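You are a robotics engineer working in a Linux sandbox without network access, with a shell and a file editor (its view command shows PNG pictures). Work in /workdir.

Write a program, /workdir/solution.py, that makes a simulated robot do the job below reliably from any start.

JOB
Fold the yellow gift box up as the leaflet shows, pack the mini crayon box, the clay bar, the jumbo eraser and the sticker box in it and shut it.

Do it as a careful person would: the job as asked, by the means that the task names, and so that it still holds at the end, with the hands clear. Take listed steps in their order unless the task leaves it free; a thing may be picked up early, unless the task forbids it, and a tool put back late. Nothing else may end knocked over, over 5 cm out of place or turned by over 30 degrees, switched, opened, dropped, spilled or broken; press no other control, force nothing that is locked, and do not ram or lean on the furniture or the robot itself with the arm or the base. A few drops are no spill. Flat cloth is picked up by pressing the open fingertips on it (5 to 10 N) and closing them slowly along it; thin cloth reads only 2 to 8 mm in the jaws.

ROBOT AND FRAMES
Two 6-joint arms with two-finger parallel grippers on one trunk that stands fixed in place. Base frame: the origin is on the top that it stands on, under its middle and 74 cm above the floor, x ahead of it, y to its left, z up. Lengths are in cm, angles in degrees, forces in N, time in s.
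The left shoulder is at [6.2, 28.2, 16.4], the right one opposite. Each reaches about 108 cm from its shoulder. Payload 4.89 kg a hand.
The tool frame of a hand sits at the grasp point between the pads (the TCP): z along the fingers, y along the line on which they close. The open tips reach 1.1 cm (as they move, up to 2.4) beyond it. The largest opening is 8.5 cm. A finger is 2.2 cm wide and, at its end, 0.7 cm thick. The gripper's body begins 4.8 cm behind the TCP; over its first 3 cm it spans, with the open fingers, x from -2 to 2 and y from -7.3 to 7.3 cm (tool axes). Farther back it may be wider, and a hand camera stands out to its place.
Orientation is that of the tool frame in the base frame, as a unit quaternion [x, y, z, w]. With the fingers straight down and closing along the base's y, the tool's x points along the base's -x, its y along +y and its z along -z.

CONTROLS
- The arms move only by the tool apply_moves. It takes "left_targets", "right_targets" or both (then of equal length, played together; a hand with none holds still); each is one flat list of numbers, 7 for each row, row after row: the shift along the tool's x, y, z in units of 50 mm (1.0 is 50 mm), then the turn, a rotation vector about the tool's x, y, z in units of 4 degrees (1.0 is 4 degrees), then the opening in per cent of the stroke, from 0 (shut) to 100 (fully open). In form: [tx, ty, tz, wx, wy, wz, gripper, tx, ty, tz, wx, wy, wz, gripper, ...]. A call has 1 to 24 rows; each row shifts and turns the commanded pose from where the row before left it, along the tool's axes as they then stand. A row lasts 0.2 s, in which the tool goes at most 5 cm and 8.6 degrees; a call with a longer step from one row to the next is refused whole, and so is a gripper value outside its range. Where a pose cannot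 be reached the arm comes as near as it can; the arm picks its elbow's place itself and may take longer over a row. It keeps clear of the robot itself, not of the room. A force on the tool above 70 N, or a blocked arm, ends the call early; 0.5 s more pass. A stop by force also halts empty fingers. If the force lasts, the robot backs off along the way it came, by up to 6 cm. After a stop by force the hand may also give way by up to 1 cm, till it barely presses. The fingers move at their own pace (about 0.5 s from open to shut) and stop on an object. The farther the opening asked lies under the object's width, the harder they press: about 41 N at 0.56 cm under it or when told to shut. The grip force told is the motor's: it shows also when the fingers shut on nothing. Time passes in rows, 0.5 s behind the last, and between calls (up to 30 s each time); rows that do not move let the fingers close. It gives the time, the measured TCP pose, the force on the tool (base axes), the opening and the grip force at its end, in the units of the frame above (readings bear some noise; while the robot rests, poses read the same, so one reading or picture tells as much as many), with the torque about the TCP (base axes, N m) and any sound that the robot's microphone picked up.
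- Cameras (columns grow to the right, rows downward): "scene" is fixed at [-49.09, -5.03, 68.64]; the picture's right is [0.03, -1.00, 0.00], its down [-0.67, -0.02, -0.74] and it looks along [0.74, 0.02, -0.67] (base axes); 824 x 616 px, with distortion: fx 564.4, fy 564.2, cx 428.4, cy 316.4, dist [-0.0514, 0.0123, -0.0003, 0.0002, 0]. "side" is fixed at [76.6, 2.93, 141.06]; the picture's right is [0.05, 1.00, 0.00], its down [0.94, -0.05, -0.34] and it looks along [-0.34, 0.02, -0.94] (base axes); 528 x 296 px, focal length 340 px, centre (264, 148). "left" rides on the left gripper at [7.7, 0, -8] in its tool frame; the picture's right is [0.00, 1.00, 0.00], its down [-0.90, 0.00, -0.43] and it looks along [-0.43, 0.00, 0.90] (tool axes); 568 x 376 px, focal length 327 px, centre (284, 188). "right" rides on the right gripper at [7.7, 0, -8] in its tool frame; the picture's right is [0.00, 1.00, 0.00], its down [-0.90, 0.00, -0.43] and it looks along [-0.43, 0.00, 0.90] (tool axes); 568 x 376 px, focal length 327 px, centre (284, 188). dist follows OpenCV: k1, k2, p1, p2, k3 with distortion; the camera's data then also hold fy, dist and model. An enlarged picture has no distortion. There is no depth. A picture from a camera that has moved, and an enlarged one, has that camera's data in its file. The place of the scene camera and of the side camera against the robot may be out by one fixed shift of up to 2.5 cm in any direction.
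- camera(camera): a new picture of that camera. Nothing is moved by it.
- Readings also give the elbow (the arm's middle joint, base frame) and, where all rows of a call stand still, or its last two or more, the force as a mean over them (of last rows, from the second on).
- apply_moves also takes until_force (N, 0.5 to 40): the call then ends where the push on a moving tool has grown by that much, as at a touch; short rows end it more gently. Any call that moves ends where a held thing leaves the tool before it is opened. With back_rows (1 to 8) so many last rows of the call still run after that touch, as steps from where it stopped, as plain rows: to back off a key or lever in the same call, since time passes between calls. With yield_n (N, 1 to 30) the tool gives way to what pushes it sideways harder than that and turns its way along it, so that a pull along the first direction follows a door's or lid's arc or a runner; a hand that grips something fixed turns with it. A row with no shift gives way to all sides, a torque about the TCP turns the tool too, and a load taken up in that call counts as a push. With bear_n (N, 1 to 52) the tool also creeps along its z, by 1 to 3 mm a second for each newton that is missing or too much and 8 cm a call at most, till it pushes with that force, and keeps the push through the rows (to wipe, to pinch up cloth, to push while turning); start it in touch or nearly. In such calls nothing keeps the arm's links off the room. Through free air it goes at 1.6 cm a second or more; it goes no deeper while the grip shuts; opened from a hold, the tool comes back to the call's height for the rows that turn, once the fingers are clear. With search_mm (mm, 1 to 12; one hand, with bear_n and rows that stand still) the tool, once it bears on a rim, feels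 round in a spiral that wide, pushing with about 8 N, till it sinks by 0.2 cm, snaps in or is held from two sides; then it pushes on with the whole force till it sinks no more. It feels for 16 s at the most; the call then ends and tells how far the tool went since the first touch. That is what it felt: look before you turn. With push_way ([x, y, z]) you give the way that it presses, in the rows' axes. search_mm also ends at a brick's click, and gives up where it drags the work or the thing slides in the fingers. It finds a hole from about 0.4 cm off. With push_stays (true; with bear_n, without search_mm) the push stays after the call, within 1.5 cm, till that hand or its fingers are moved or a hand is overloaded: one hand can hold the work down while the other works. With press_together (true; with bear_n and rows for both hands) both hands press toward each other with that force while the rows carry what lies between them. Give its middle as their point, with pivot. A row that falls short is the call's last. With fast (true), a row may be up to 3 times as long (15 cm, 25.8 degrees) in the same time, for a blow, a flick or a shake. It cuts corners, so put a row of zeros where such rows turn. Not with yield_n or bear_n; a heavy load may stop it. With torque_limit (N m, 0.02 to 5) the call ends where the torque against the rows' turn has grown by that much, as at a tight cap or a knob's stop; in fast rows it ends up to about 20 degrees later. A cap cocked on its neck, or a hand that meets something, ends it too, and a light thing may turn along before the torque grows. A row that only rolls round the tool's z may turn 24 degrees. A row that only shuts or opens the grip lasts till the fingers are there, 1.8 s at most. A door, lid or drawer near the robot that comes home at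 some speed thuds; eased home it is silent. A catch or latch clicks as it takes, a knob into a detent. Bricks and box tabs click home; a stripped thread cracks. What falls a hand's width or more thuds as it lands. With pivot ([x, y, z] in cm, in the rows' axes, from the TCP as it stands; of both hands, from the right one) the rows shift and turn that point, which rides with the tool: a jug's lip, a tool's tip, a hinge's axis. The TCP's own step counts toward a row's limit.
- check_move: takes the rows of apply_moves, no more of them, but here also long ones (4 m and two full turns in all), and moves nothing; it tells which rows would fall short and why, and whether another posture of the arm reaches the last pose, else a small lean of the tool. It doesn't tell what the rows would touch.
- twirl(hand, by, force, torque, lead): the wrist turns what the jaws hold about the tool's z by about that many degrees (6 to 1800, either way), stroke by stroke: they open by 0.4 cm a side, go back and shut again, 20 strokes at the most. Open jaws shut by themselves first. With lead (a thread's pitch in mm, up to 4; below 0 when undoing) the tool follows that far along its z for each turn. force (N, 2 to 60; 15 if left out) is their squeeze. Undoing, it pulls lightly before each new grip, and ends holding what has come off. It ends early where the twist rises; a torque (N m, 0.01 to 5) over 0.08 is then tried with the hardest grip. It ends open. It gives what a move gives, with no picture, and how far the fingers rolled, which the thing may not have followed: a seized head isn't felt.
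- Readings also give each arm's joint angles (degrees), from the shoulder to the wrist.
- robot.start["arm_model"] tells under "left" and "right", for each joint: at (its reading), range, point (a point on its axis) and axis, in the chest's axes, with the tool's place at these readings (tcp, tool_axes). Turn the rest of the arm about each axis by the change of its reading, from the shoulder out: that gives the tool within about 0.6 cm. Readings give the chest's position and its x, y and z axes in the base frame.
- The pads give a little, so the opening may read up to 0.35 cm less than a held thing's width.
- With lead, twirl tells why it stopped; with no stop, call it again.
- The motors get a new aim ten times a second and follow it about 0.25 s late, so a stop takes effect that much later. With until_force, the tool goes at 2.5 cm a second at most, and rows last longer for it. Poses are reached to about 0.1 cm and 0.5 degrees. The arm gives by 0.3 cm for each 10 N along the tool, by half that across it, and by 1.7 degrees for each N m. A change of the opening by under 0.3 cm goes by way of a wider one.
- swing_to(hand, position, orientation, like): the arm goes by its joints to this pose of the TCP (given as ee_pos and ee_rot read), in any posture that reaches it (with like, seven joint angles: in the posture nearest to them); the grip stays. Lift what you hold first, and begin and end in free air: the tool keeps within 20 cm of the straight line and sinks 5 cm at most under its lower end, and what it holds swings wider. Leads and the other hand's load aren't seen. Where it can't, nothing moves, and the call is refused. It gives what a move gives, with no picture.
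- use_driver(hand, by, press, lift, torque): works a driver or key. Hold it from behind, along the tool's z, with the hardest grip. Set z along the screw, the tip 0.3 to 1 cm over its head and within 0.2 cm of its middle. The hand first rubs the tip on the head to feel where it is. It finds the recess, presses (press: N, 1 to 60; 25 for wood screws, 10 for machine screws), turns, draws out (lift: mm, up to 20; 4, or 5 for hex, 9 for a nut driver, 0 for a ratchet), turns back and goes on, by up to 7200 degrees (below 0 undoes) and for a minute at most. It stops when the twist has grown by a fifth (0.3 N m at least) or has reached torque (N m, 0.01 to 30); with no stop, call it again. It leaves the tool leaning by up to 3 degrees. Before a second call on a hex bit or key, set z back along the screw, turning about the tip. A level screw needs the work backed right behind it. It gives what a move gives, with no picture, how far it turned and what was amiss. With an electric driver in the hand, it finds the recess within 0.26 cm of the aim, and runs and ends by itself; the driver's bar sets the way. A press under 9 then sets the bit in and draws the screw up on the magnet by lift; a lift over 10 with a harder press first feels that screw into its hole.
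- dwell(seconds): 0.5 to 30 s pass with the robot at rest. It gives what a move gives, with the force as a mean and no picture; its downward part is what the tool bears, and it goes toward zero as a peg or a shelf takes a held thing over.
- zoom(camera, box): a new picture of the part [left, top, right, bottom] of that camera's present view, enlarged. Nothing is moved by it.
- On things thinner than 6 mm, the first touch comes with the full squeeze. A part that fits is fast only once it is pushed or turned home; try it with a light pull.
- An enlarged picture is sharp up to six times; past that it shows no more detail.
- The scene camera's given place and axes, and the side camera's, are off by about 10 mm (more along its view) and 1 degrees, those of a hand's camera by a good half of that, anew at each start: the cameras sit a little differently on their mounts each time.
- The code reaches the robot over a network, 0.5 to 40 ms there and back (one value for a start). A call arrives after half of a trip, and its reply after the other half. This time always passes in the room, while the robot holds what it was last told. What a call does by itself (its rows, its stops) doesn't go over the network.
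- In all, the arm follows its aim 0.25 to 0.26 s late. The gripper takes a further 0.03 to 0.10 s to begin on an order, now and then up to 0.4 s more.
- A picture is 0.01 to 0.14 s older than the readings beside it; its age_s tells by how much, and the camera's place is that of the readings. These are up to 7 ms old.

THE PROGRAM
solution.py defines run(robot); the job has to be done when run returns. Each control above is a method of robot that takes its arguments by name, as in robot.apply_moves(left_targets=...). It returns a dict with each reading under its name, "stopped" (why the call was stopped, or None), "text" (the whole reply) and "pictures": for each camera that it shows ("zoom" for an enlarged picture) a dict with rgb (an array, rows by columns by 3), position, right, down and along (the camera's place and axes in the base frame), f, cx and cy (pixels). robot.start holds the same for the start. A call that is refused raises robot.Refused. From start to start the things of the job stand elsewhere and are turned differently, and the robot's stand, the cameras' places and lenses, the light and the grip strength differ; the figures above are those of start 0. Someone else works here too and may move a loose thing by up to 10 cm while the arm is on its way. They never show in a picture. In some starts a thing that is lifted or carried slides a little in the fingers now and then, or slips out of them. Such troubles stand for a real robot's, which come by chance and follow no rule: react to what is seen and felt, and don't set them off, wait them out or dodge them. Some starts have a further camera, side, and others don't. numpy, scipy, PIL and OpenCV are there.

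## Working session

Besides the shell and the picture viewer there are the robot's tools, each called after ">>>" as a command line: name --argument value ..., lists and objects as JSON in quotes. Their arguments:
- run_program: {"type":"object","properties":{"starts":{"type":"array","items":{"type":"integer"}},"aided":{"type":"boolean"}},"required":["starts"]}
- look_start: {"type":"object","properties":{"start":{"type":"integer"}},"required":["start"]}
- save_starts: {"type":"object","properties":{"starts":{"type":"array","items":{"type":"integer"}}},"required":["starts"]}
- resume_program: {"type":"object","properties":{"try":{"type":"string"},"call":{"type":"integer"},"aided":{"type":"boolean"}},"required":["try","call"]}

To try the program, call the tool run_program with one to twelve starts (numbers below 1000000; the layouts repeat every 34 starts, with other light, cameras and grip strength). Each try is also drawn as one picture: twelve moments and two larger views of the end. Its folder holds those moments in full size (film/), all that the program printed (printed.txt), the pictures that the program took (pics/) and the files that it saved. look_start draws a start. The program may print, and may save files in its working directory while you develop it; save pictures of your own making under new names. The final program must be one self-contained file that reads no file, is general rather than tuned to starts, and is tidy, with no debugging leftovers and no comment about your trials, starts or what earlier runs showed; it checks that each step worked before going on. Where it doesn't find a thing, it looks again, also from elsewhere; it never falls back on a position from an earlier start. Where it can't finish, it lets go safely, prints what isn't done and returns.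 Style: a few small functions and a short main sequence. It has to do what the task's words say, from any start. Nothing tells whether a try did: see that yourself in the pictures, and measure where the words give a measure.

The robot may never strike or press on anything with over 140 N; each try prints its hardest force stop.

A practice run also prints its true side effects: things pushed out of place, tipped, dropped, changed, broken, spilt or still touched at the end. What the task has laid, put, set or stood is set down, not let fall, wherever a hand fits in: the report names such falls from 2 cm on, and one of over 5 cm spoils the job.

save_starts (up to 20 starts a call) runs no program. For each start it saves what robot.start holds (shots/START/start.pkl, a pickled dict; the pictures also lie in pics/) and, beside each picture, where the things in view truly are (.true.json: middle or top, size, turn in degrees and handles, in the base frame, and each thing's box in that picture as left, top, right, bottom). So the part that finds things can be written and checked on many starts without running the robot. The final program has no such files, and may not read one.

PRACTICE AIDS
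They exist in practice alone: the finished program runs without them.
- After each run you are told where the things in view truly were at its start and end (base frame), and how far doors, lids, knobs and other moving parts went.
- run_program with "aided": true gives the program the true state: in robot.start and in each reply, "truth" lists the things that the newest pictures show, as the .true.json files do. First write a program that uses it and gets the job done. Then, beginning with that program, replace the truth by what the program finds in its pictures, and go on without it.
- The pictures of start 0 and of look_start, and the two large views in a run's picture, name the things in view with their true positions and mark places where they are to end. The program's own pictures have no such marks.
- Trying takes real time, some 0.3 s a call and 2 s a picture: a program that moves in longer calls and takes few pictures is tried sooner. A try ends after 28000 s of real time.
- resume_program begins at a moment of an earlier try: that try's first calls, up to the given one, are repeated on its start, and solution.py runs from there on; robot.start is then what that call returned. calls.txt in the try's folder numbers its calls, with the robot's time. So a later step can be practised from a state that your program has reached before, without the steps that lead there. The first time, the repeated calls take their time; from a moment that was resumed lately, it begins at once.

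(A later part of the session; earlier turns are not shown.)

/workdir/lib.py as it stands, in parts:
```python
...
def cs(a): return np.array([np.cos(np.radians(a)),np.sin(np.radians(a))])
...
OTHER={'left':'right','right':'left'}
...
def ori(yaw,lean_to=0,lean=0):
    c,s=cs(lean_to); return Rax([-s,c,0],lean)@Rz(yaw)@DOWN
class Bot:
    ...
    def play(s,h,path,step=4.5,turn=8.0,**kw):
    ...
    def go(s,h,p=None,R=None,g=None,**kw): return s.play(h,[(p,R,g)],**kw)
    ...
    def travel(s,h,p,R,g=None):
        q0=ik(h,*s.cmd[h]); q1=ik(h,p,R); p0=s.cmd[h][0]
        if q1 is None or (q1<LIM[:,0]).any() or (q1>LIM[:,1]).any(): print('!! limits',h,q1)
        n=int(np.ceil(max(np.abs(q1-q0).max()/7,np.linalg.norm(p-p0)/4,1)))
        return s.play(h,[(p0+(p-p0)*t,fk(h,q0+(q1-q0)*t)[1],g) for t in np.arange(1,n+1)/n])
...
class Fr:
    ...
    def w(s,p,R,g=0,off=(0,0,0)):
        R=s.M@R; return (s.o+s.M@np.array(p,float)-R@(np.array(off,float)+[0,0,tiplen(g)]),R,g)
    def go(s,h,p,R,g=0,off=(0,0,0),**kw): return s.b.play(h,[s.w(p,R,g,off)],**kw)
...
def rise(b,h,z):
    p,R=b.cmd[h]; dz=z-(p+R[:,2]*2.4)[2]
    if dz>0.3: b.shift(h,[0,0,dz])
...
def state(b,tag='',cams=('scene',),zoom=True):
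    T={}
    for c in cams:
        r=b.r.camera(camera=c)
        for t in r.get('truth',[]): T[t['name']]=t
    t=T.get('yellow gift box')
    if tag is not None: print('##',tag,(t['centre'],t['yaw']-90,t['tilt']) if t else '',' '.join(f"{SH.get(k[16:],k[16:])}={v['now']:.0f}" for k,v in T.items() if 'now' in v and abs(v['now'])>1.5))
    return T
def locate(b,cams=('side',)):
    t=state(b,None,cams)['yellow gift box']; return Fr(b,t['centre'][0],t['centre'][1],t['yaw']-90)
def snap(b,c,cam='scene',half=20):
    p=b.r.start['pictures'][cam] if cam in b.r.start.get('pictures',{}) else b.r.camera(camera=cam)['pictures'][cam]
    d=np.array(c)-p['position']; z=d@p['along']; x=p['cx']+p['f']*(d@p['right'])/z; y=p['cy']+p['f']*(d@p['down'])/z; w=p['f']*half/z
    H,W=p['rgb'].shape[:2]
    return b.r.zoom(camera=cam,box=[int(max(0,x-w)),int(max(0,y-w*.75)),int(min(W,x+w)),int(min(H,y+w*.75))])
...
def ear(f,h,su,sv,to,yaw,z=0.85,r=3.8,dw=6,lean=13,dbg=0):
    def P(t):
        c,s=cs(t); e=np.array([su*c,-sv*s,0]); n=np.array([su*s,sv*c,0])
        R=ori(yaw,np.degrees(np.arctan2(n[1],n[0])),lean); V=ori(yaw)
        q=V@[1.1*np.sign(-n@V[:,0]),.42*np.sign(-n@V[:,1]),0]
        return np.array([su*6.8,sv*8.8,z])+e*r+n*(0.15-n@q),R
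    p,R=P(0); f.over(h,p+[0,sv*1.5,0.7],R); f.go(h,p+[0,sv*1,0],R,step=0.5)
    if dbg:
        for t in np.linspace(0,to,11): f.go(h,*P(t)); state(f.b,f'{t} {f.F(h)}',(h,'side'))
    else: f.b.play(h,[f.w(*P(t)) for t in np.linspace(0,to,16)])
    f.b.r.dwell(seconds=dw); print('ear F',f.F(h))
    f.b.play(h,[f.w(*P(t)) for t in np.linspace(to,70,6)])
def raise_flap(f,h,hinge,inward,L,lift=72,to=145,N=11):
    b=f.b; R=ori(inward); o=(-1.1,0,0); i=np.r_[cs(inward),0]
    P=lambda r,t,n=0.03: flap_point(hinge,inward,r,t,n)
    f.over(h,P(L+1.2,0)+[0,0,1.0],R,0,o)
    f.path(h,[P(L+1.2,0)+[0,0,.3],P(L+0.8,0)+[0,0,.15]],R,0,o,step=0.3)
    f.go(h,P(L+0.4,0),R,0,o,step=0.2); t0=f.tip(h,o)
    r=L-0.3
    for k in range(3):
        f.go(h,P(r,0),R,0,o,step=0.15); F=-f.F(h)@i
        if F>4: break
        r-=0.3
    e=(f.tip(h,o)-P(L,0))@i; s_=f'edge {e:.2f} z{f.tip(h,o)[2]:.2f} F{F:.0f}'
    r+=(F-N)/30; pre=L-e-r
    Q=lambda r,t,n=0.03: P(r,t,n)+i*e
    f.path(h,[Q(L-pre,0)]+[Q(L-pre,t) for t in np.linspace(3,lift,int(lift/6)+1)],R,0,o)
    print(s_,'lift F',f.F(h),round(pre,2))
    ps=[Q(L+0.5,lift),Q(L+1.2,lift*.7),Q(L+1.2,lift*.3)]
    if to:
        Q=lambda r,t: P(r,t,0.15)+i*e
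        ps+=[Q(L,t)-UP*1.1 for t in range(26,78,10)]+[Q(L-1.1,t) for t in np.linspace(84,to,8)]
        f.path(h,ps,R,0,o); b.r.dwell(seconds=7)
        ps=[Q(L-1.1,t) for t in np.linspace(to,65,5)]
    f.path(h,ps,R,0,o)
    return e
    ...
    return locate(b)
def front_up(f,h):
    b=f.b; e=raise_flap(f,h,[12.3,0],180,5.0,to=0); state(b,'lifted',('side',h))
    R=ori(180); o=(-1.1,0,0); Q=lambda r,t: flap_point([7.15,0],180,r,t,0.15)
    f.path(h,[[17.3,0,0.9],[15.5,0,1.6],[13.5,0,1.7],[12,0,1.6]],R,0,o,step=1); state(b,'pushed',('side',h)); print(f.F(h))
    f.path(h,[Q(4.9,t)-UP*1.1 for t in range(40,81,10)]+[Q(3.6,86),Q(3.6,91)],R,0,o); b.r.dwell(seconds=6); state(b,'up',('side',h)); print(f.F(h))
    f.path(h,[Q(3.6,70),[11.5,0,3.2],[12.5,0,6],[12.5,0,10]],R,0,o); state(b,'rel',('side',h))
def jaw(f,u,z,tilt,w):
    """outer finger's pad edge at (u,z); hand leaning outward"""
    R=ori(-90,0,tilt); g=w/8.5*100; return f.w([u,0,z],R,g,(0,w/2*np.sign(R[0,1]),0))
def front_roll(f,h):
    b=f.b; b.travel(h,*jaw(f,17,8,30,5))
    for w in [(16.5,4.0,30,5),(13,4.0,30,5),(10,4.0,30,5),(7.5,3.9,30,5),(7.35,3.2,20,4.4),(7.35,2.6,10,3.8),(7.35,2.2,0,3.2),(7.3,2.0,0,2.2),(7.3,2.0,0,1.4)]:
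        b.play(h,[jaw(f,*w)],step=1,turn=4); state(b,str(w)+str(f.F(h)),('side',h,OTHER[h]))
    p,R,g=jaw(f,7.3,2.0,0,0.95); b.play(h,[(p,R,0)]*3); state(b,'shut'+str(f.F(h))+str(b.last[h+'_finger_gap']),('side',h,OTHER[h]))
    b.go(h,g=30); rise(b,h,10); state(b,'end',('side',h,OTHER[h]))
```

>>> resume_program --try "runs/027_start0" --call 155 --aided true

```text
start 0: the program ran to its end; ended at 251 s after 68 calls; force stops 0; side effects: kit tray was pushed out of place; kit box is still touched; picture: runs/028_start0/film.png
truly, at the start (base frame, cm): yellow gift box middle [23.7, 21.0, 0.2], turned 111.0 degrees; mini crayon box middle [53.6, -15.7, 1.3], turned -178.0 degrees; yellow gift box inside top [23.5, 21.0, 0.3], turned 111.0 degrees; clay bar middle [44.6, -16.0, 1.3], turned -178.0 degrees; jumbo eraser middle [53.3, -8.0, 1.2], turned -178.0 degrees; sticker box middle [44.3, -8.3, 1.3], turned -178.0 degrees; yellow gift box inner wall middle [37.7, 26.3, 0.2], turned to -0.0 degrees (shut 90.0, open 0.0); yellow gift box wall top middle [35.2, 25.4, 0.2], turned to -0.0 degrees (shut 90.0, open 0.0); yellow gift box front wall middle [32.6, 24.4, 0.2], turned to -0.0 degrees (shut 90.0, open 0.0); yellow gift box left front ear middle [36.7, 14.1, 0.2], turned to -0.0 degrees (shut 90.0, open 0.0); blue goods tray middle [48.9, -12.2, 0.6], turned -178.0 degrees; yellow gift box right front ear middle [28.9, 34.8, 0.2], turned to -0.0 degrees (shut 90.0, open 0.0)
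truly, at the end (base frame, cm): yellow gift box middle [30.2, 6.4, 0.1], turned 111.0 degrees; mini crayon box middle [38.6, -28.6, 1.3], turned -178.0 degrees; yellow gift box inside top [30.1, 6.3, 0.3], turned 111.0 degrees; clay bar middle [29.6, -28.9, 1.3], turned -178.0 degrees; jumbo eraser middle [38.3, -20.9, 1.2], turned -178.0 degrees; sticker box middle [29.3, -21.2, 1.3], turned -178.0 degrees; yellow gift box back wall middle [21.3, 2.9, 0.1], turned to 0.2 degrees (shut 90.0, open 0.0); yellow gift box right back ear middle [18.0, 11.6, 2.5], turned to -1.3 degrees (shut 90.0, open 0.0); yellow gift box inner wall middle [41.2, 10.7, 3.3], turned to 4.0 degrees (shut 90.0, open 0.0); yellow gift box left back ear middle [24.7, -5.7, 2.5], turned to -1.2 degrees (shut 90.0, open 0.0); yellow gift box right side middle [26.9, 15.0, 2.5], turned to 76.7 degrees (shut 90.0, open 0.0); yellow gift box left side middle [33.6, -2.2, 2.5], turned to 76.2 degrees (shut 90.0, open 0.0); yellow gift box left front ear middle [39.0, 3.0, 3.2], turned to 88.3 degrees (shut 90.0, open 0.0); yellow gift box right front ear middle [34.4, 14.8, 3.2], turned to 87.8 degrees (shut 90.0, open 0.0); yellow gift box front wall middle [39.2, 9.9, 0.2], turned to 1.1 degrees (shut 90.0, open 0.0); yellow gift box wall top middle [41.4, 10.7, 0.6], turned to 88.9 degrees (shut 90.0, open 0.0)
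truly, parts that move: yellow gift box inner wall turns from 90 (shut) to 0 (open) degrees: -0 at the start, -0 to 16.5 on the way, 4 at the end; yellow gift box wall top turns from 90 (shut) to 0 (open) degrees: -0 at the start, -0.1 to 152.4 on the way, 88.9 at the end; yellow gift box front wall turns from 90 (shut) to 0 (open) degrees: -0 at the start, -0.1 to 6.3 on the way, 1.1 at the end; yellow gift box left front ear turns from 90 (shut) to 0 (open) degrees: -0 at the start, -1.8 to 150.2 on the way, 88.3 at the end; yellow gift box right front ear turns from 90 (shut) to 0 (open) degrees: -0 at the start, -1.4 to 150 on the way, 87.8 at the end; yellow gift box right side turns from 90 (shut) to 0 (open) degrees: 0 at the start, 0 to 135 on the way, 76.7 at the end; yellow gift box left side turns from 90 (shut) to 0 (open) degrees: 0 at the start, 0 to 135.2 on the way, 76.2 at the end; yellow gift box back wall turns from 90 (shut) to 0 (open) degrees: -0 at the start, -0 to 0.2 on the way, 0.2 at the end
[-1.39 -2.79 24.7 ]
edge 0.05 z0.14 F7 lift F [7.  0.1 8. ] 0.4
## lifted ([30.2, 6.4, 0.1], 21.0, 0) I=2 T=22 Rs=77 Ls=76 Rfe=88
## pushed ([30.2, 6.4, 0.1], 21.0, 0) I=15 T=74 F=2 Lfe=88 Rfe=88 Rs=77 Ls=76
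[ 3.36 -1.29  2.3 ]
## up ([30.2, 6.4, 0.1], 21.0, 0) I=10 F=2 T=129 Lfe=88 Rfe=88 Rs=77 Ls=76
[0.22 1.41 2.2 ]
## rel ([30.2, 6.4, 0.1], 21.0, 0) I=4 Rs=77 Ls=76 T=75 Rfe=88 Lfe=88
## (16.5, 4.0, 30, 5)[-0.25 -0.65  0.6 ] ([30.2, 6.4, 0.1], 21.0, 0) I=4 T=75 Rs=77 Ls=76 Lfe=88 Rfe=88
## (13, 4.0, 30, 5)[-0.68  0.47  0.2 ] ([30.2, 6.4, 0.1], 21.0, 0) I=4 T=75 Lfe=88 Rfe=88 Rs=77 Ls=76
## (10, 4.0, 30, 5)[0.39 1.57 0.2 ] ([30.2, 6.4, 0.1], 21.0, 0) I=6 F=5 T=108 Lfe=88 Rfe=88 Rs=77 Ls=76
## (7.5, 3.9, 30, 5)[2.24 0.53 1.4 ] ([30.2, 6.4, 0.1], 21.0, 0) I=9 F=6 Lfe=88 Rfe=88 T=130 Rs=77 Ls=76
## (7.35, 3.2, 20, 4.4)[ 0.9  -0.45  1.6 ] ([30.2, 6.4, 0.1], 21.0, 0) I=9 Rfe=88 Lfe=88 T=137 Rs=77 Ls=76
## (7.35, 2.6, 10, 3.8)[ 0.64 -0.57  1.6 ] ([30.2, 6.4, 0.1], 21.0, 0) I=9 Lfe=90 Rfe=90 T=143 Rs=77 Ls=76
## (7.35, 2.2, 0, 3.2)[-0.41  0.05  0.9 ] ([30.2, 6.4, 0.1], 21.0, 0) I=9 Lfe=93 Rfe=93 T=148 Rs=77 Ls=76
## (7.3, 2.0, 0, 2.2)[-0.62  0.34  2.3 ] ([30.2, 6.4, 0.1], 21.0, 0) I=9 Lfe=96 Rfe=96 T=151 Rs=77 Ls=76
## (7.3, 2.0, 0, 1.4)[0.11 1.13 2.2 ] ([30.2, 6.4, 0.1], 21.0, 0) I=9 Rfe=95 T=151 Lfe=95 Rs=77 Ls=76
## shut[ 1.19 -1.1   1.7 ]0.01 ([30.2, 6.4, 0.1], 21.0, 0) I=9 T=152 Rfe=97 Lfe=97 Rs=77 Ls=76
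## end ([30.2, 6.4, 0.1], 21.0, 0) I=4 Rs=77 Ls=76 Lfe=88 Rfe=88 T=89
```

```bash
cd /workdir
python3 - <<'E'
s=open('lib.py').read()
s=s.replace("def raise_flap(f,h,hinge,inward,L,lift=72,to=145,N=11):","def raise_flap(f,h,hinge,inward,L,lift=72,to=145,N=11,dw=7):").replace("b.r.dwell(seconds=7)","b.r.dwell(seconds=dw)")
a=s.index('def front_up'); b=s.index('def jaw')
new='''def front_up(f,h,dbg=0):
    b=f.b; e=raise_flap(f,h,[12.0,0],180,5.3,to=100,dw=3); state(b,'lifted',('side',h))
    def W(F,a,r=2.7,g=0):
        p=np.array([7.15,0.15])+4.8*cs(F)+r*cs(a); return f.w([p[0]-e,0,p[1]],ori(-90,0,90-a),g)
    rise(b,h,8); b.travel(h,*W(0,62,8,42)); b.play(h,[W(0,62,2.7,42)],step=1.5); b.play(h,[W(0,62)]*2)
    state(b,f"pinch {b.last[h+'_finger_gap']} {f.F(h)}",('side',h))
    for F in range(15,91,15):
        b.play(h,[W(F-7,62+(F-7)*.48),W(F,62+F*.48)]); state(b,f'{F} {f.F(h)}',('side',h))
    b.r.dwell(seconds=5)
    b.play(h,[W(F,105) for F in (80,70,60)]); b.play(h,[W(60,105,2.7,42)]); b.play(h,[W(60,105,7,42)]); state(b,'rel',('side',h))
'''
s=s[:a]+new+s[b:]
s=s.replace("b.travel(h,*jaw(f,17,8,30,5))","b.travel(h,*jaw(f,17,10,30,5))")
open('lib.py','w').write(s)
E
```

```text
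(no output)
```

>>> resume_program --try "runs/027_start0" --call 155 --aided true

```text
start 0: the program ran to its end; ended at 266 s after 90 calls; force stops 0; side effects: kit tray was pushed out of place; kit box is still touched; picture: runs/029_start0/film.png
truly, at the start (base frame, cm): yellow gift box middle [23.7, 21.0, 0.2], turned 111.0 degrees; mini crayon box middle [53.6, -15.7, 1.3], turned -178.0 degrees; yellow gift box inside top [23.5, 21.0, 0.3], turned 111.0 degrees; clay bar middle [44.6, -16.0, 1.3], turned -178.0 degrees; jumbo eraser middle [53.3, -8.0, 1.2], turned -178.0 degrees; sticker box middle [44.3, -8.3, 1.3], turned -178.0 degrees; yellow gift box inner wall middle [37.7, 26.3, 0.2], turned to -0.0 degrees (shut 90.0, open 0.0); yellow gift box wall top middle [35.2, 25.4, 0.2], turned to -0.0 degrees (shut 90.0, open 0.0); yellow gift box front wall middle [32.6, 24.4, 0.2], turned to -0.0 degrees (shut 90.0, open 0.0); yellow gift box left front ear middle [36.7, 14.1, 0.2], turned to -0.0 degrees (shut 90.0, open 0.0); blue goods tray middle [48.9, -12.2, 0.6], turned -178.0 degrees; yellow gift box right front ear middle [28.9, 34.8, 0.2], turned to -0.0 degrees (shut 90.0, open 0.0)
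truly, at the end (base frame, cm): yellow gift box middle [30.3, 6.4, 0.1], turned 111.0 degrees; mini crayon box middle [38.6, -28.6, 1.3], turned -178.0 degrees; yellow gift box inside top [30.1, 6.4, 0.3], turned 111.0 degrees; clay bar middle [29.6, -28.9, 1.3], turned -178.0 degrees; jumbo eraser middle [38.3, -20.9, 1.2], turned -178.0 degrees; sticker box middle [29.3, -21.2, 1.3], turned -178.0 degrees; yellow gift box back wall middle [21.4, 3.0, 0.2], turned to 0.3 degrees (shut 90.0, open 0.0); yellow gift box inner wall middle [37.9, 9.4, 6.0], turned to 38.6 degrees (shut 90.0, open 0.0); yellow gift box wall top middle [39.7, 10.1, 4.3], turned to 52.2 degrees (shut 90.0, open 0.0); yellow gift box right back ear middle [18.1, 11.5, 2.5], turned to -1.3 degrees (shut 90.0, open 0.0); yellow gift box left back ear middle [24.7, -5.5, 2.5], turned to -1.2 degrees (shut 90.0, open 0.0); yellow gift box right side middle [27.0, 14.9, 2.5], turned to 79.5 degrees (shut 90.0, open 0.0); yellow gift box front wall middle [38.4, 9.6, 2.0], turned to 51.4 degrees (shut 90.0, open 0.0); yellow gift box left side middle [33.6, -2.0, 2.5], turned to 79.7 degrees (shut 90.0, open 0.0); yellow gift box left front ear middle [39.0, 3.2, 3.0], turned to 88.3 degrees (shut 90.0, open 0.0); yellow gift box right front ear middle [34.5, 14.7, 3.0], turned to 87.8 degrees (shut 90.0, open 0.0)
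truly, parts that move: yellow gift box inner wall turns from 90 (shut) to 0 (open) degrees: -0 at the start, -3.4 to 69.2 on the way, 38.6 at the end; yellow gift box wall top turns from 90 (shut) to 0 (open) degrees: -0 at the start, -0 to 97.4 on the way, 52.2 at the end; yellow gift box front wall turns from 90 (shut) to 0 (open) degrees: -0 at the start, -0.1 to 93 on the way, 51.4 at the end; yellow gift box left front ear turns from 90 (shut) to 0 (open) degrees: -0 at the start, -0 to 111.4 on the way, 88.3 at the end; yellow gift box right front ear turns from 90 (shut) to 0 (open) degrees: -0 at the start, -0 to 111.4 on the way, 87.8 at the end; yellow gift box back wall turns from 90 (shut) to 0 (open) degrees: 0.2 at the start, 0.2 to 1 on the way, 0.3 at the end; yellow gift box right back ear turns from 90 (shut) to 0 (open) degrees: -1.4 at the start, -1.4 to -1.3 on the way, -1.3 at the end; yellow gift box left back ear turns from 90 (shut) to 0 (open) degrees: -1.2 at the start, -1.2 to -1.2 on the way, -1.2 at the end
[-1.39 -2.79 24.7 ]
edge 0.05 z0.14 F7 lift F [ 5.02 -1.71  4.4 ] 0.4
## lifted ([30.2, 6.4, 0.1], 21.0, 0) I=6 T=60 F=5 Rs=77 Lfe=88 Rfe=88 Ls=76
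## pinch 0.27 [-0.6  -1.27  0.5 ] ([30.3, 6.4, 0.1], 21.0, 0) I=6 T=53 F=2 Lfe=88 Rfe=88 Rs=77 Ls=76
## 15 [-4.01  1.   -4.4 ] ([30.3, 6.4, 0.2], 21.0, 0) I=5 T=50 F=15 Lfe=88 Rfe=88 Rs=77 Ls=76
## 30 [ 0.   -1.39 -3.8 ] ([30.3, 6.4, 0.3], 21.0, 1) I=2 T=45 F=28 Lfe=88 Rfe=88 Rs=77 Ls=76
## 45 [ 0.62 -1.74 -4.5 ] ([30.3, 6.4, 0.2], 21.0, 1) T=40 F=42 Lfe=88 Rfe=88 Rs=77 Ls=76
## 60 [ 2.4  -1.56 -3.3 ] ([30.3, 6.5, 0.2], 21.0, 1) T=33 F=58 Lfe=88 Rfe=88 Rs=77 Ls=76
## 75 [ 2.07 -0.47 -3.8 ] ([30.3, 6.5, 0.2], 21.0, 1) I=-2 T=27 F=73 Lfe=88 Rfe=88 Rs=77 Ls=76
## 90 [ 3.11  0.84 -3.3 ] ([30.3, 6.5, 0.2], 21.0, 1) I=-3 T=22 F=87 Lfe=89 Rfe=89 Rs=77 Ls=76
## rel ([30.3, 6.4, 0.1], 21.0, 0) I=3 T=42 Rs=77 Ls=76 F=48 Rfe=88 Lfe=88
## (16.5, 4.0, 30, 5)[ 0.65 -0.25  0.  ] ([30.3, 6.4, 0.1], 21.0, 0) I=3 T=42 F=48 Rs=77 Ls=76 Lfe=88 Rfe=88
## (13, 4.0, 30, 5)[-0.24  0.2   0.7 ] ([30.3, 6.4, 0.1], 21.0, 0) T=50 I=3 F=64 Lfe=88 Rfe=88 Rs=77 Ls=76
## (10, 4.0, 30, 5)[ 1.64 -0.74  0.1 ] ([30.3, 6.4, 0.1], 21.0, 0) T=54 I=4 F=87 Lfe=98 Rfe=97 Rs=77 Ls=77
## (7.5, 3.9, 30, 5)[2.07 0.38 2.8 ] ([30.3, 6.4, 0.1], 21.0, 0) T=58 I=8 F=93 Lfe=108 Rfe=108 Rs=80 Ls=80
## (7.35, 3.2, 20, 4.4)[ 0.71 -0.38  8.1 ] ([30.3, 6.4, 0.1], 21.0, 0) T=77 I=14 F=91 Lfe=111 Rfe=111 Rs=88 Ls=88
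!! left t258 ['stopped in row 3 (left hand): the held thing left the tool; the commanded pose is now the measured one']
## (7.35, 2.6, 10, 3.8)[ 2.18 -0.73  4.2 ] ([30.3, 6.4, 0.1], 21.0, 0) T=83 I=15 F=91 Lfe=106 Rfe=106 Rs=90 Ls=90
!! left t260 ['stopped in row 4 (left hand): the held thing left the tool; the commanded pose is now the measured one']
## (7.35, 2.2, 0, 3.2)[1.68 0.75 0.8 ] ([30.3, 6.4, 0.1], 21.0, 0) T=92 I=42 F=88 Lfe=90 Rfe=90 Rs=89 Ls=89
## (7.3, 2.0, 0, 2.2)[1.55 0.69 6.3 ] ([30.3, 6.4, 0.1], 21.0, 0) T=97 I=58 F=91 Lfe=92 Rfe=92 Rs=90 Ls=90
## (7.3, 2.0, 0, 1.4)[-6.27  0.69  9.8 ] ([30.3, 6.4, 0.1], 21.0, 0) T=95 I=65 F=89 Lfe=90 Rfe=90 Rs=90 Ls=90
## shut[-8.8   1.34 11.7 ]1.83 ([30.3, 6.4, 0.1], 21.0, 0) T=93 I=68 F=89 Lfe=90 Rfe=90 Rs=90 Ls=90
## end ([30.3, 6.4, 0.1], 21.0, 0) I=39 T=52 Rs=80 F=51 Ls=80 Lfe=88 Rfe=88
```

```bash
cd /workdir; tail -22 runs/029_start0/calls.txt | tr '\n' ';'
cat > solution.py <<'E'
exec(open('/workdir/lib.py').read())
def run(robot):
    b=Bot(robot); f=locate(b); h='left'; b.grip[h]=0
    def S(t): state(b,f"{t} {f.F(h)} gap {b.last[h+'_finger_gap']} {b.last[h+'_finger_force']}",('side',h,'right'))
    S('start'); b.r.zoom(camera='right',box=[0,0,284,188]); b.r.zoom(camera='left',box=[170,170,400,330])
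    def W(F,w=0.95,r=1.85):
        p=np.array([7.15,.15])+r*cs(F)+(w/2-.15)*cs(F+90); return f.w([p[0],0,p[1]],ori(-90,0,90-F),0)
    for F,w in ((90,1.8),(85,1.6),(80,1.4),(75,1.2),(70,1),(65,1),(75,1),(85,1),(90,1),(93,1)):
        b.play(h,[W(F,w)]*2); S(F)
    b.go(h,g=30); rise(b,h,10); S('end')
E
```

```text
224 259.6 s camera;225 259.6 s camera;226 259.6 s camera;227 260.3 s apply_moves;228 260.3 s camera;229 260.3 s camera;230 260.4 s camera;231 261.6 s apply_moves;232 261.6 s camera;233 261.6 s camera;234 261.6 s camera;235 262.7 s apply_moves;236 262.7 s camera;237 262.7 s camera;238 262.7 s camera;239 264.9 s apply_moves;240 265.8 s apply_moves;241 265.8 s camera;242 265.9 s camera;243 265.9 s camera;244 265.9 s camera;245 265.9 s zoom;
```

>>> resume_program --try "runs/029_start0" --call 235 --aided true

```text
start 0: the program ran to its end; ended at 278 s after 51 calls; force stops 0; side effects: kit tray was pushed out of place; kit box is still touched; picture: runs/030_start0/film.png
truly, at the start (base frame, cm): yellow gift box middle [23.7, 21.0, 0.2], turned 111.0 degrees; mini crayon box middle [53.6, -15.7, 1.3], turned -178.0 degrees; yellow gift box inside top [23.5, 21.0, 0.3], turned 111.0 degrees; clay bar middle [44.6, -16.0, 1.3], turned -178.0 degrees; jumbo eraser middle [53.3, -8.0, 1.2], turned -178.0 degrees; sticker box middle [44.3, -8.3, 1.3], turned -178.0 degrees; yellow gift box inner wall middle [37.7, 26.3, 0.2], turned to -0.0 degrees (shut 90.0, open 0.0); yellow gift box wall top middle [35.2, 25.4, 0.2], turned to -0.0 degrees (shut 90.0, open 0.0); yellow gift box front wall middle [32.6, 24.4, 0.2], turned to -0.0 degrees (shut 90.0, open 0.0); yellow gift box left front ear middle [36.7, 14.1, 0.2],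 turned to -0.0 degrees (shut 90.0, open 0.0); blue goods tray middle [48.9, -12.2, 0.6], turned -178.0 degrees; yellow gift box right front ear middle [28.9, 34.8, 0.2], turned to -0.0 degrees (shut 90.0, open 0.0)
truly, at the end (base frame, cm): yellow gift box middle [30.6, 6.6, 0.1], turned 111.0 degrees; mini crayon box middle [38.6, -28.6, 1.3], turned -178.0 degrees; yellow gift box inside top [30.4, 6.6, 0.3], turned 111.0 degrees; clay bar middle [29.6, -28.9, 1.3], turned -178.0 degrees; jumbo eraser middle [38.3, -20.9, 1.2], turned -178.0 degrees; sticker box middle [29.3, -21.2, 1.3], turned -178.0 degrees; yellow gift box back wall middle [21.7, 3.1, 0.2], turned to 0.2 degrees (shut 90.0, open 0.0); yellow gift box inner wall middle [37.8, 9.4, 5.4], turned to 57.5 degrees (shut 90.0, open 0.0); yellow gift box wall top middle [40.0, 10.3, 4.3], turned to 51.7 degrees (shut 90.0, open 0.0); yellow gift box right back ear middle [18.4, 11.7, 2.5], turned to -1.3 degrees (shut 90.0, open 0.0); yellow gift box left back ear middle [25.1, -5.4, 2.5], turned to -1.2 degrees (shut 90.0, open 0.0); yellow gift box front wall middle [38.7, 9.8, 2.0], turned to 51.5 degrees (shut 90.0, open 0.0); yellow gift box right side middle [27.3, 15.1, 2.5], turned to 79.6 degrees (shut 90.0, open 0.0); yellow gift box left side middle [33.9, -1.8, 2.5], turned to 79.7 degrees (shut 90.0, open 0.0); yellow gift box left front ear middle [39.3, 3.4, 3.0], turned to 87.4 degrees (shut 90.0, open 0.0); yellow gift box right front ear middle [34.8, 14.9, 3.0], turned to 86.9 degrees (shut 90.0, open 0.0)
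truly, parts that move: yellow gift box inner wall turns from 90 (shut) to 0 (open) degrees: -0 at the start, -3.4 to 100.2 on the way, 57.5 at the end; yellow gift box wall top turns from 90 (shut) to 0 (open) degrees: -0 at the start, -0 to 97.4 on the way, 51.7 at the end; yellow gift box front wall turns from 90 (shut) to 0 (open) degrees: -0 at the start, -0.1 to 93 on the way, 51.5 at the end; yellow gift box left front ear turns from 90 (shut) to 0 (open) degrees: -0 at the start, -0 to 111.4 on the way, 87.4 at the end; yellow gift box right front ear turns from 90 (shut) to 0 (open) degrees: -0 at the start, -0 to 111.4 on the way, 86.9 at the end; yellow gift box back wall turns from 90 (shut) to 0 (open) degrees: 0.2 at the start, 0 to 1 on the way, 0.2 at the end; yellow gift box right back ear turns from 90 (shut) to 0 (open) degrees: -1.4 at the start, -1.4 to -1.3 on the way, -1.3 at the end; yellow gift box left back ear turns from 90 (shut) to 0 (open) degrees: -1.2 at the start, -1.2 to -1.2 on the way, -1.2 at the end
## start [-9.17  2.34 10.9 ] gap 1.85 40.2 ([30.3, 6.4, 0.1], 21.0, 0) T=93 I=68 F=89 Lfe=90 Rfe=90 Rs=90 Ls=90
## 90 [-7.92 -0.82 16.2 ] gap 1.85 41.0 ([30.3, 6.4, 0.1], 21.0, 0) T=92 I=69 F=89 Lfe=90 Rfe=90 Rs=90 Ls=90
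## 85 [-13.23   1.54  17.8 ] gap 1.5 39.2 ([30.3, 6.5, 0.1], 21.0, 0) T=78 I=90 F=89 Lfe=90 Rfe=90 Rs=89 Ls=89
## 80 [-20.63   0.1   21.2 ] gap 1.28 40.0 ([30.4, 6.5, 0.1], 21.0, 0) T=72 I=100 F=89 Lfe=90 Rfe=90 Rs=89 Ls=89
## 75 [-24.46   0.18  22.1 ] gap 1.47 40.2 ([30.5, 6.6, 0.1], 21.0, 0) T=72 I=98 F=89 Lfe=90 Rfe=90 Rs=89 Ls=89
## 70 [-28.77  -2.13  19.4 ] gap 1.73 40.8 ([30.7, 6.6, 0.2], 21.0, 0) T=72 F=88 I=93 Lfe=90 Rfe=90 Rs=89 Ls=89
## 65 [-32.01  -0.24  24.7 ] gap 1.98 41.0 ([30.9, 6.7, 0.2], 21.0, 0) T=71 F=88 I=89 Lfe=90 Rfe=90 Rs=89 Ls=89
## 75 [-13.95  -1.18  20.2 ] gap 1.58 35.9 ([30.9, 6.7, 0.1], 21.0, 0) T=80 F=89 I=87 Lfe=90 Rfe=90 Rs=89 Ls=89
## 85 [-4.22  1.3  16.8 ] gap 1.58 35.1 ([30.9, 6.7, 0.1], 21.0, 0) T=80 I=87 F=89 Lfe=90 Rfe=90 Rs=89 Ls=89
## 90 [ 2.12  1.33 15.6 ] gap 1.58 35.6 ([30.8, 6.7, 0.1], 21.0, 0) T=75 I=92 F=90 Lfe=91 Rfe=91 Rs=88 Ls=88
## 93 [ 4.78 -2.9  10.5 ] gap 1.58 35.2 ([30.8, 6.7, 0.1], 21.0, 0) T=74 I=94 F=91 Lfe=92 Rfe=92 Rs=88 Ls=88
## end [ 0.22  0.56 -0.5 ] gap 2.53 0.0 ([30.6, 6.6, 0.1], 21.0, 0) I=58 T=52 F=52 Rs=80 Ls=80 Lfe=87 Rfe=87
```

```bash
cd /workdir; ls runs/030_start0/pics | grep -E "png" | head -20 | tr '\n' ' '; python3 - <<'E'
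import cv2,glob,numpy as np
F=sorted(glob.glob('runs/030_start0/pics/*zoom.png')); R=sorted(glob.glob('runs/030_start0/pics/*right.png')); L=sorted(glob.glob('runs/030_start0/pics/*left.png'))
ims=[cv2.resize(cv2.imread(f),(852,564)) for f in (F[0],F[1],R[3],L[3])]
cv2.imwrite('pics/t.png',np.vstack([np.hstack(ims[:2]),np.hstack(ims[2:])]))
E
```

```text
269_side.png 270_side.png 271_left.png 272_right.png 273_zoom.png 274_zoom.png 276_side.png 277_left.png 278_right.png 280_side.png 281_left.png 282_right.png 284_side.png 285_left.png 286_right.png 288_side.png 289_left.png 290_right.png 292_side.png 293_left.png 
```

View /workdir/pics/t.png

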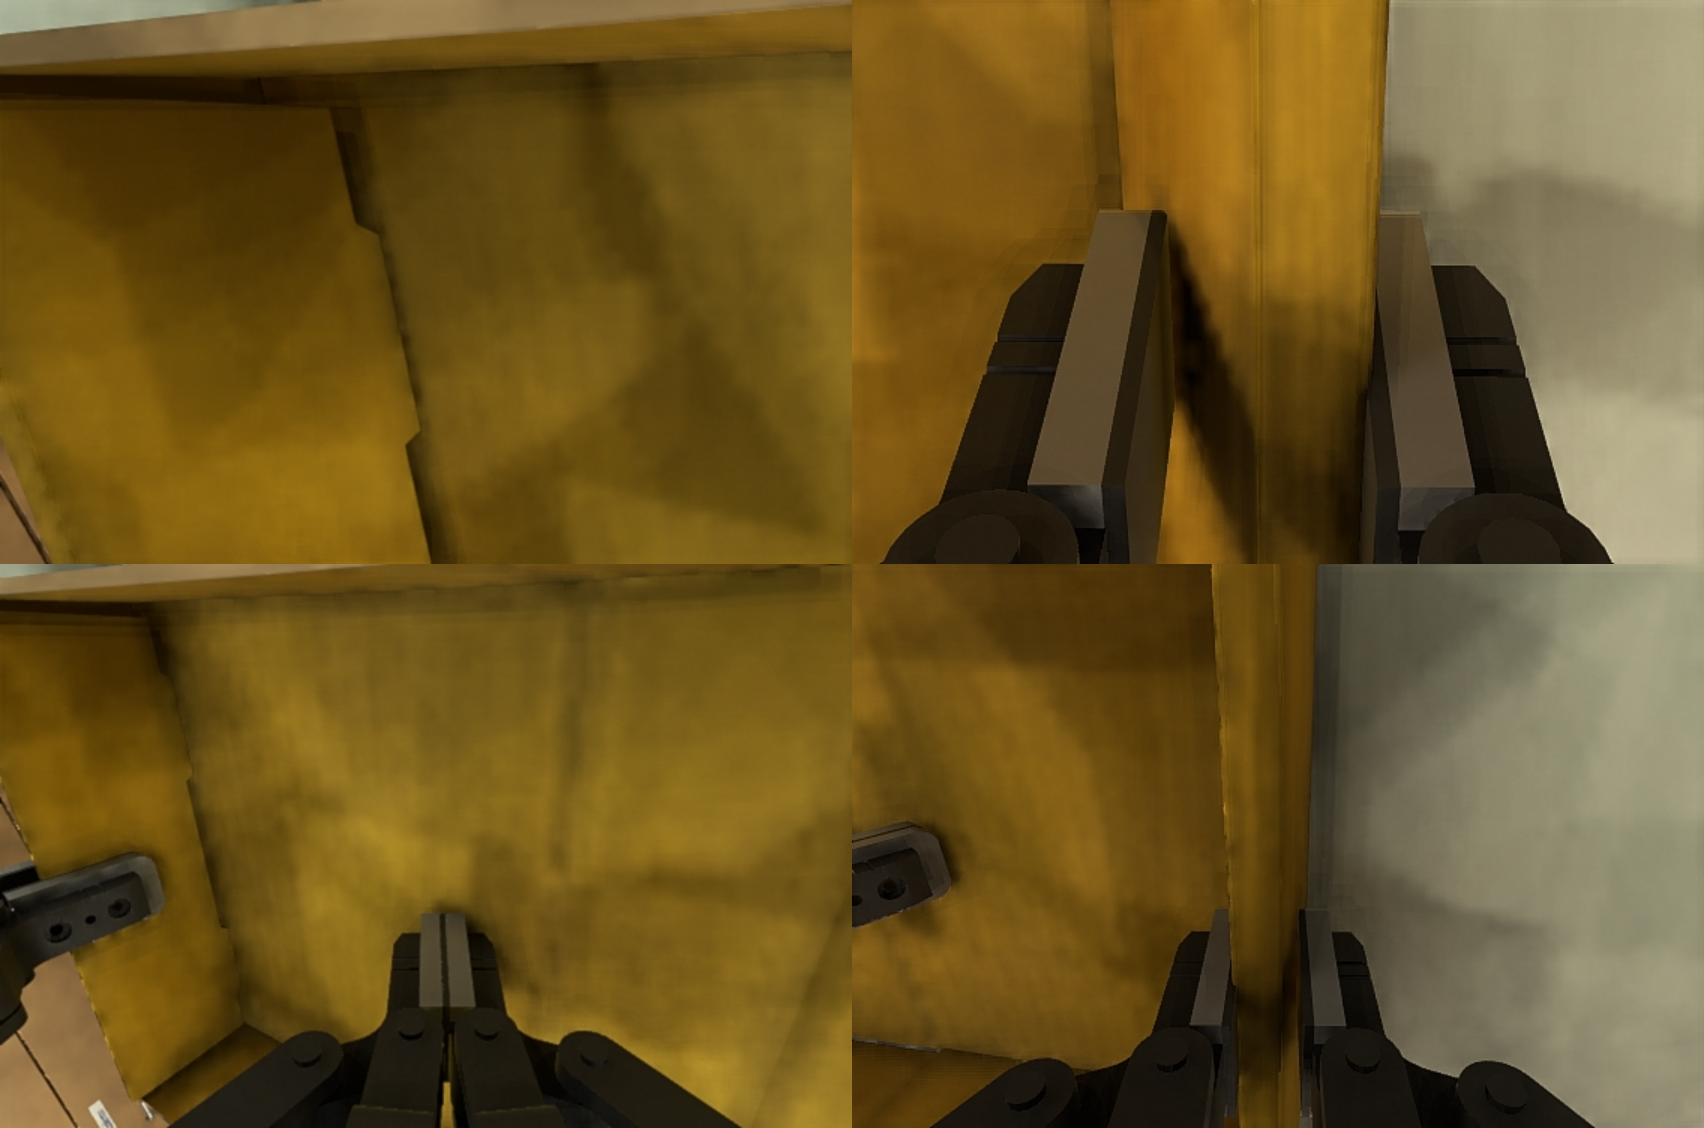

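```bash
cd /workdir; sed -n 192,212p runs/029_start0/calls.txt | tr '\n' ';'
python3 - <<'E'
s=open('lib.py').read()
a=s.index('def jaw')
new='''def jaw(f,u,z,tilt,w=5):
    """inner finger's pad edge at (u,z); hand leaning outward"""
    R=ori(-90,0,tilt); g=w/8.5*100; return f.w([u,0,z],R,g,(0,-w/2*np.sign(R[0,1]),0))
def front_roll(f,h):
    b=f.b; b.travel(h,*jaw(f,12.5,11,35))
    for w in [(11.5,6.8,35),(8,7.2,35),(5.5,7.2,35),(3.8,6.7,35),(3.3,5.2,30),(3.7,3.3,20),(4.4,2.2,10),(4.5,1.4,3),(5,1.4,0),(5.5,1.6,0),(6,1.8,0),(6.4,1.9,0),(6.7,1.9,0)]:
        b.play(h,[jaw(f,*w)],step=.6,turn=4); state(b,str(w)+str(f.F(h)),('side',h,OTHER[h]))
    b.play(h,[jaw(f,5,1.9,0)]); state(b,'back',('side',h,OTHER[h])); rise(b,h,10); state(b,'end',('side',h,OTHER[h]))
'''
open('lib.py','w').write(s[:a]+new)
E
cat > solution.py <<'E'
exec(open('/workdir/lib.py').read())
def run(robot):
    b=Bot(robot); f=locate(b); front_roll(f,'left'); snap(b,f.o,'side')
E
```

```text
192 245.2 s dwell;193 246.3 s apply_moves;194 247.6 s apply_moves;195 248.4 s apply_moves;196 248.4 s camera;197 248.4 s camera;198 250.1 s apply_moves;199 252.0 s apply_moves;200 252.0 s camera;201 252.0 s camera;202 252.0 s camera;203 253.3 s apply_moves;204 253.3 s camera;205 253.4 s camera;206 253.4 s camera;207 254.7 s apply_moves;208 254.7 s camera;209 254.7 s camera;210 254.7 s camera;211 255.8 s apply_moves;212 255.8 s camera;
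```

>>> resume_program --try "runs/029_start0" --call 197 --aided true

```text
start 0: the program ran to its end; ended at 267 s after 64 calls; force stops 0; side effects: kit tray was pushed out of place; kit box is still touched; picture: runs/031_start0/film.png
truly, at the start (base frame, cm): yellow gift box middle [23.7, 21.0, 0.2], turned 111.0 degrees; mini crayon box middle [53.6, -15.7, 1.3], turned -178.0 degrees; yellow gift box inside top [23.5, 21.0, 0.3], turned 111.0 degrees; clay bar middle [44.6, -16.0, 1.3], turned -178.0 degrees; jumbo eraser middle [53.3, -8.0, 1.2], turned -178.0 degrees; sticker box middle [44.3, -8.3, 1.3], turned -178.0 degrees; yellow gift box inner wall middle [37.7, 26.3, 0.2], turned to -0.0 degrees (shut 90.0, open 0.0); yellow gift box wall top middle [35.2, 25.4, 0.2], turned to -0.0 degrees (shut 90.0, open 0.0); yellow gift box front wall middle [32.6, 24.4, 0.2], turned to -0.0 degrees (shut 90.0, open 0.0); yellow gift box left front ear middle [36.7, 14.1, 0.2], turned to -0.0 degrees (shut 90.0, open 0.0); blue goods tray middle [48.9, -12.2, 0.6], turned -178.0 degrees; yellow gift box right front ear middle [28.9, 34.8, 0.2], turned to -0.0 degrees (shut 90.0, open 0.0)
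truly, at the end (base frame, cm): yellow gift box middle [30.7, 6.6, 0.1], turned 111.0 degrees; mini crayon box middle [38.6, -28.6, 1.3], turned -178.0 degrees; yellow gift box inside top [30.5, 6.5, 0.3], turned 111.0 degrees; clay bar middle [29.6, -28.9, 1.3], turned -178.0 degrees; jumbo eraser middle [38.3, -20.9, 1.2], turned -178.0 degrees; sticker box middle [29.3, -21.2, 1.3], turned -178.0 degrees; yellow gift box back wall middle [21.8, 3.1, 0.2], turned to 0.5 degrees (shut 90.0, open 0.0); yellow gift box inner wall middle [38.3, 9.5, 6.1], turned to 33.2 degrees (shut 90.0, open 0.0); yellow gift box wall top middle [40.1, 10.2, 4.3], turned to 54.2 degrees (shut 90.0, open 0.0); yellow gift box right back ear middle [18.5, 11.7, 2.5], turned to -1.3 degrees (shut 90.0, open 0.0); yellow gift box left back ear middle [25.1, -5.4, 2.5], turned to -1.2 degrees (shut 90.0, open 0.0); yellow gift box right side middle [27.4, 15.1, 2.5], turned to 79.5 degrees (shut 90.0, open 0.0); yellow gift box front wall middle [38.8, 9.7, 2.0], turned to 51.4 degrees (shut 90.0, open 0.0); yellow gift box left side middle [34.0, -1.9, 2.5], turned to 79.7 degrees (shut 90.0, open 0.0); yellow gift box right front ear middle [34.9, 14.9, 3.0], turned to 87.8 degrees (shut 90.0, open 0.0); yellow gift box left front ear middle [39.4, 3.3, 3.0], turned to 88.3 degrees (shut 90.0, open 0.0)
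truly, parts that move: yellow gift box inner wall turns from 90 (shut) to 0 (open) degrees: -0 at the start, -3.4 to 64.9 on the way, 33.2 at the end; yellow gift box wall top turns from 90 (shut) to 0 (open) degrees: -0 at the start, -0 to 96.4 on the way, 54.2 at the end; yellow gift box front wall turns from 90 (shut) to 0 (open) degrees: -0 at the start, -0.1 to 92.7 on the way, 51.4 at the end; yellow gift box left front ear turns from 90 (shut) to 0 (open) degrees: -0 at the start, -0 to 109.8 on the way, 88.3 at the end; yellow gift box right front ear turns from 90 (shut) to 0 (open) degrees: -0 at the start, -0 to 109.5 on the way, 87.8 at the end; yellow gift box back wall turns from 90 (shut) to 0 (open) degrees: 0.2 at the start, 0.2 to 1 on the way, 0.5 at the end; yellow gift box right back ear turns from 90 (shut) to 0 (open) degrees: -1.4 at the start, -1.4 to -1.3 on the way, -1.3 at the end; yellow gift box left back ear turns from 90 (shut) to 0 (open) degrees: -1.2 at the start, -1.2 to -1.2 on the way, -1.2 at the end
## (11.5, 6.8, 35)[ 0.21 -0.29  0.6 ] ([30.3, 6.4, 0.1], 21.0, 0) I=3 T=42 F=48 Rs=77 Lfe=88 Rfe=88 Ls=76
## (8, 7.2, 35)[0.81 0.44 0.4 ] ([30.3, 6.4, 0.1], 21.0, 0) T=46 I=3 F=68 Lfe=88 Rfe=88 Rs=77 Ls=76
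## (5.5, 7.2, 35)[0.18 0.47 1.1 ] ([30.3, 6.4, 0.1], 21.0, 0) T=51 I=4 F=83 Lfe=91 Rfe=91 Rs=77 Ls=76
## (3.8, 6.7, 35)[1.28 0.26 1.9 ] ([30.3, 6.4, 0.1], 21.0, 0) T=56 I=6 F=93 Lfe=106 Rfe=106 Rs=80 Ls=80
## (3.3, 5.2, 30)[ 4.6  -1.12  9.  ] ([30.3, 6.4, 0.1], 21.0, 0) T=67 I=16 F=92 Lfe=110 Rfe=110 Rs=84 Ls=84
## (3.7, 3.3, 20)[-1.24  1.23 16.4 ] ([30.3, 6.4, 0.1], 21.0, 0) T=75 F=91 I=35 Lfe=106 Rfe=106 Rs=92 Ls=92
## (4.4, 2.2, 10)[-1.1   0.21  3.1 ] ([30.3, 6.4, 0.1], 21.0, 0) T=91 F=89 I=48 Lfe=91 Rfe=91 Rs=89 Ls=89
## (4.5, 1.4, 3)[-2.14 -1.11  1.5 ] ([30.3, 6.4, 0.1], 21.0, 0) F=88 T=96 I=52 Lfe=90 Rfe=90 Rs=90 Ls=90
## (5, 1.4, 0)[-2.68 -1.97  1.3 ] ([30.3, 6.4, 0.1], 21.0, 0) F=89 T=96 I=58 Lfe=90 Rfe=90 Rs=90 Ls=90
## (5.5, 1.6, 0)[-4.68  1.48 -1.  ] ([30.3, 6.4, 0.1], 21.0, 0) F=89 T=96 I=62 Lfe=90 Rfe=90 Rs=90 Ls=90
## (6, 1.8, 0)[-11.21   0.66  -0.4 ] ([30.4, 6.5, 0.1], 21.0, 0) F=89 T=96 I=64 Lfe=90 Rfe=90 Rs=90 Ls=90
## (6.4, 1.9, 0)[-15.26   1.25   1.4 ] ([30.6, 6.6, 0.1], 21.0, 0) F=89 T=95 I=65 Lfe=90 Rfe=90 Rs=90 Ls=90
## (6.7, 1.9, 0)[-19.08   0.25   2.7 ] ([30.7, 6.6, 0.1], 21.0, 0) F=89 T=95 I=65 Lfe=90 Rfe=90 Rs=90 Ls=90
## back ([30.7, 6.6, 0.1], 21.0, 0) T=93 F=88 I=53 Lfe=90 Rfe=90 Rs=89 Ls=89
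## end ([30.7, 6.6, 0.1], 21.0, 0) I=33 T=54 Rs=80 F=51 Ls=80 Rfe=88 Lfe=88
```

```bash
cd /workdir; sed -n 226,236p runs/031_start0/calls.txt | tr '\n' ';'
cat > solution.py <<'E'
exec(open('/workdir/lib.py').read())
def run(robot):
    b=Bot(robot); f=locate(b); h='left'
    def S(t): state(b,f"{t} {f.F(h)} gap {b.last[h+'_finger_gap']} {b.last[h+'_finger_force']}",('side',h,'right'))
    def W(tilt,w,z,g=0):
        R=ori(-90,0,tilt); return f.w([7.3+3.5*max(0,np.sin(np.radians(-tilt))),0,z],R,g,(0,w/2*np.sign(R[0,1]),0))
    b.play(h,[W(0,3.2,1.2,38)],step=.5); S('a'); b.play(h,[W(-12,3.6,1.25,42)],step=.5,turn=4); S('b')
    b.play(h,[W(-12,2.8,1.25)]*3); S('shut')
    z=1.25
    for t in (-8,-4,0,3,-4,-10,-4,0,3,-4,-10,-4,0):
        w=b.last[h+'_finger_gap']; z+=np.clip(f.F(h)[2]/50,-.1,.2)
        b.play(h,[W(t,w,z)]*2,turn=4); S(f'{t} z{z:.2f}')
    b.go(h,g=30); rise(b,h,10); S('end')
E
```

```text
226 260.5 s camera;227 260.5 s camera;228 261.4 s apply_moves;229 261.4 s camera;230 261.4 s camera;231 261.4 s camera;232 262.2 s apply_moves;233 262.2 s camera;234 262.3 s camera;235 262.3 s camera;236 263.0 s apply_moves;
```

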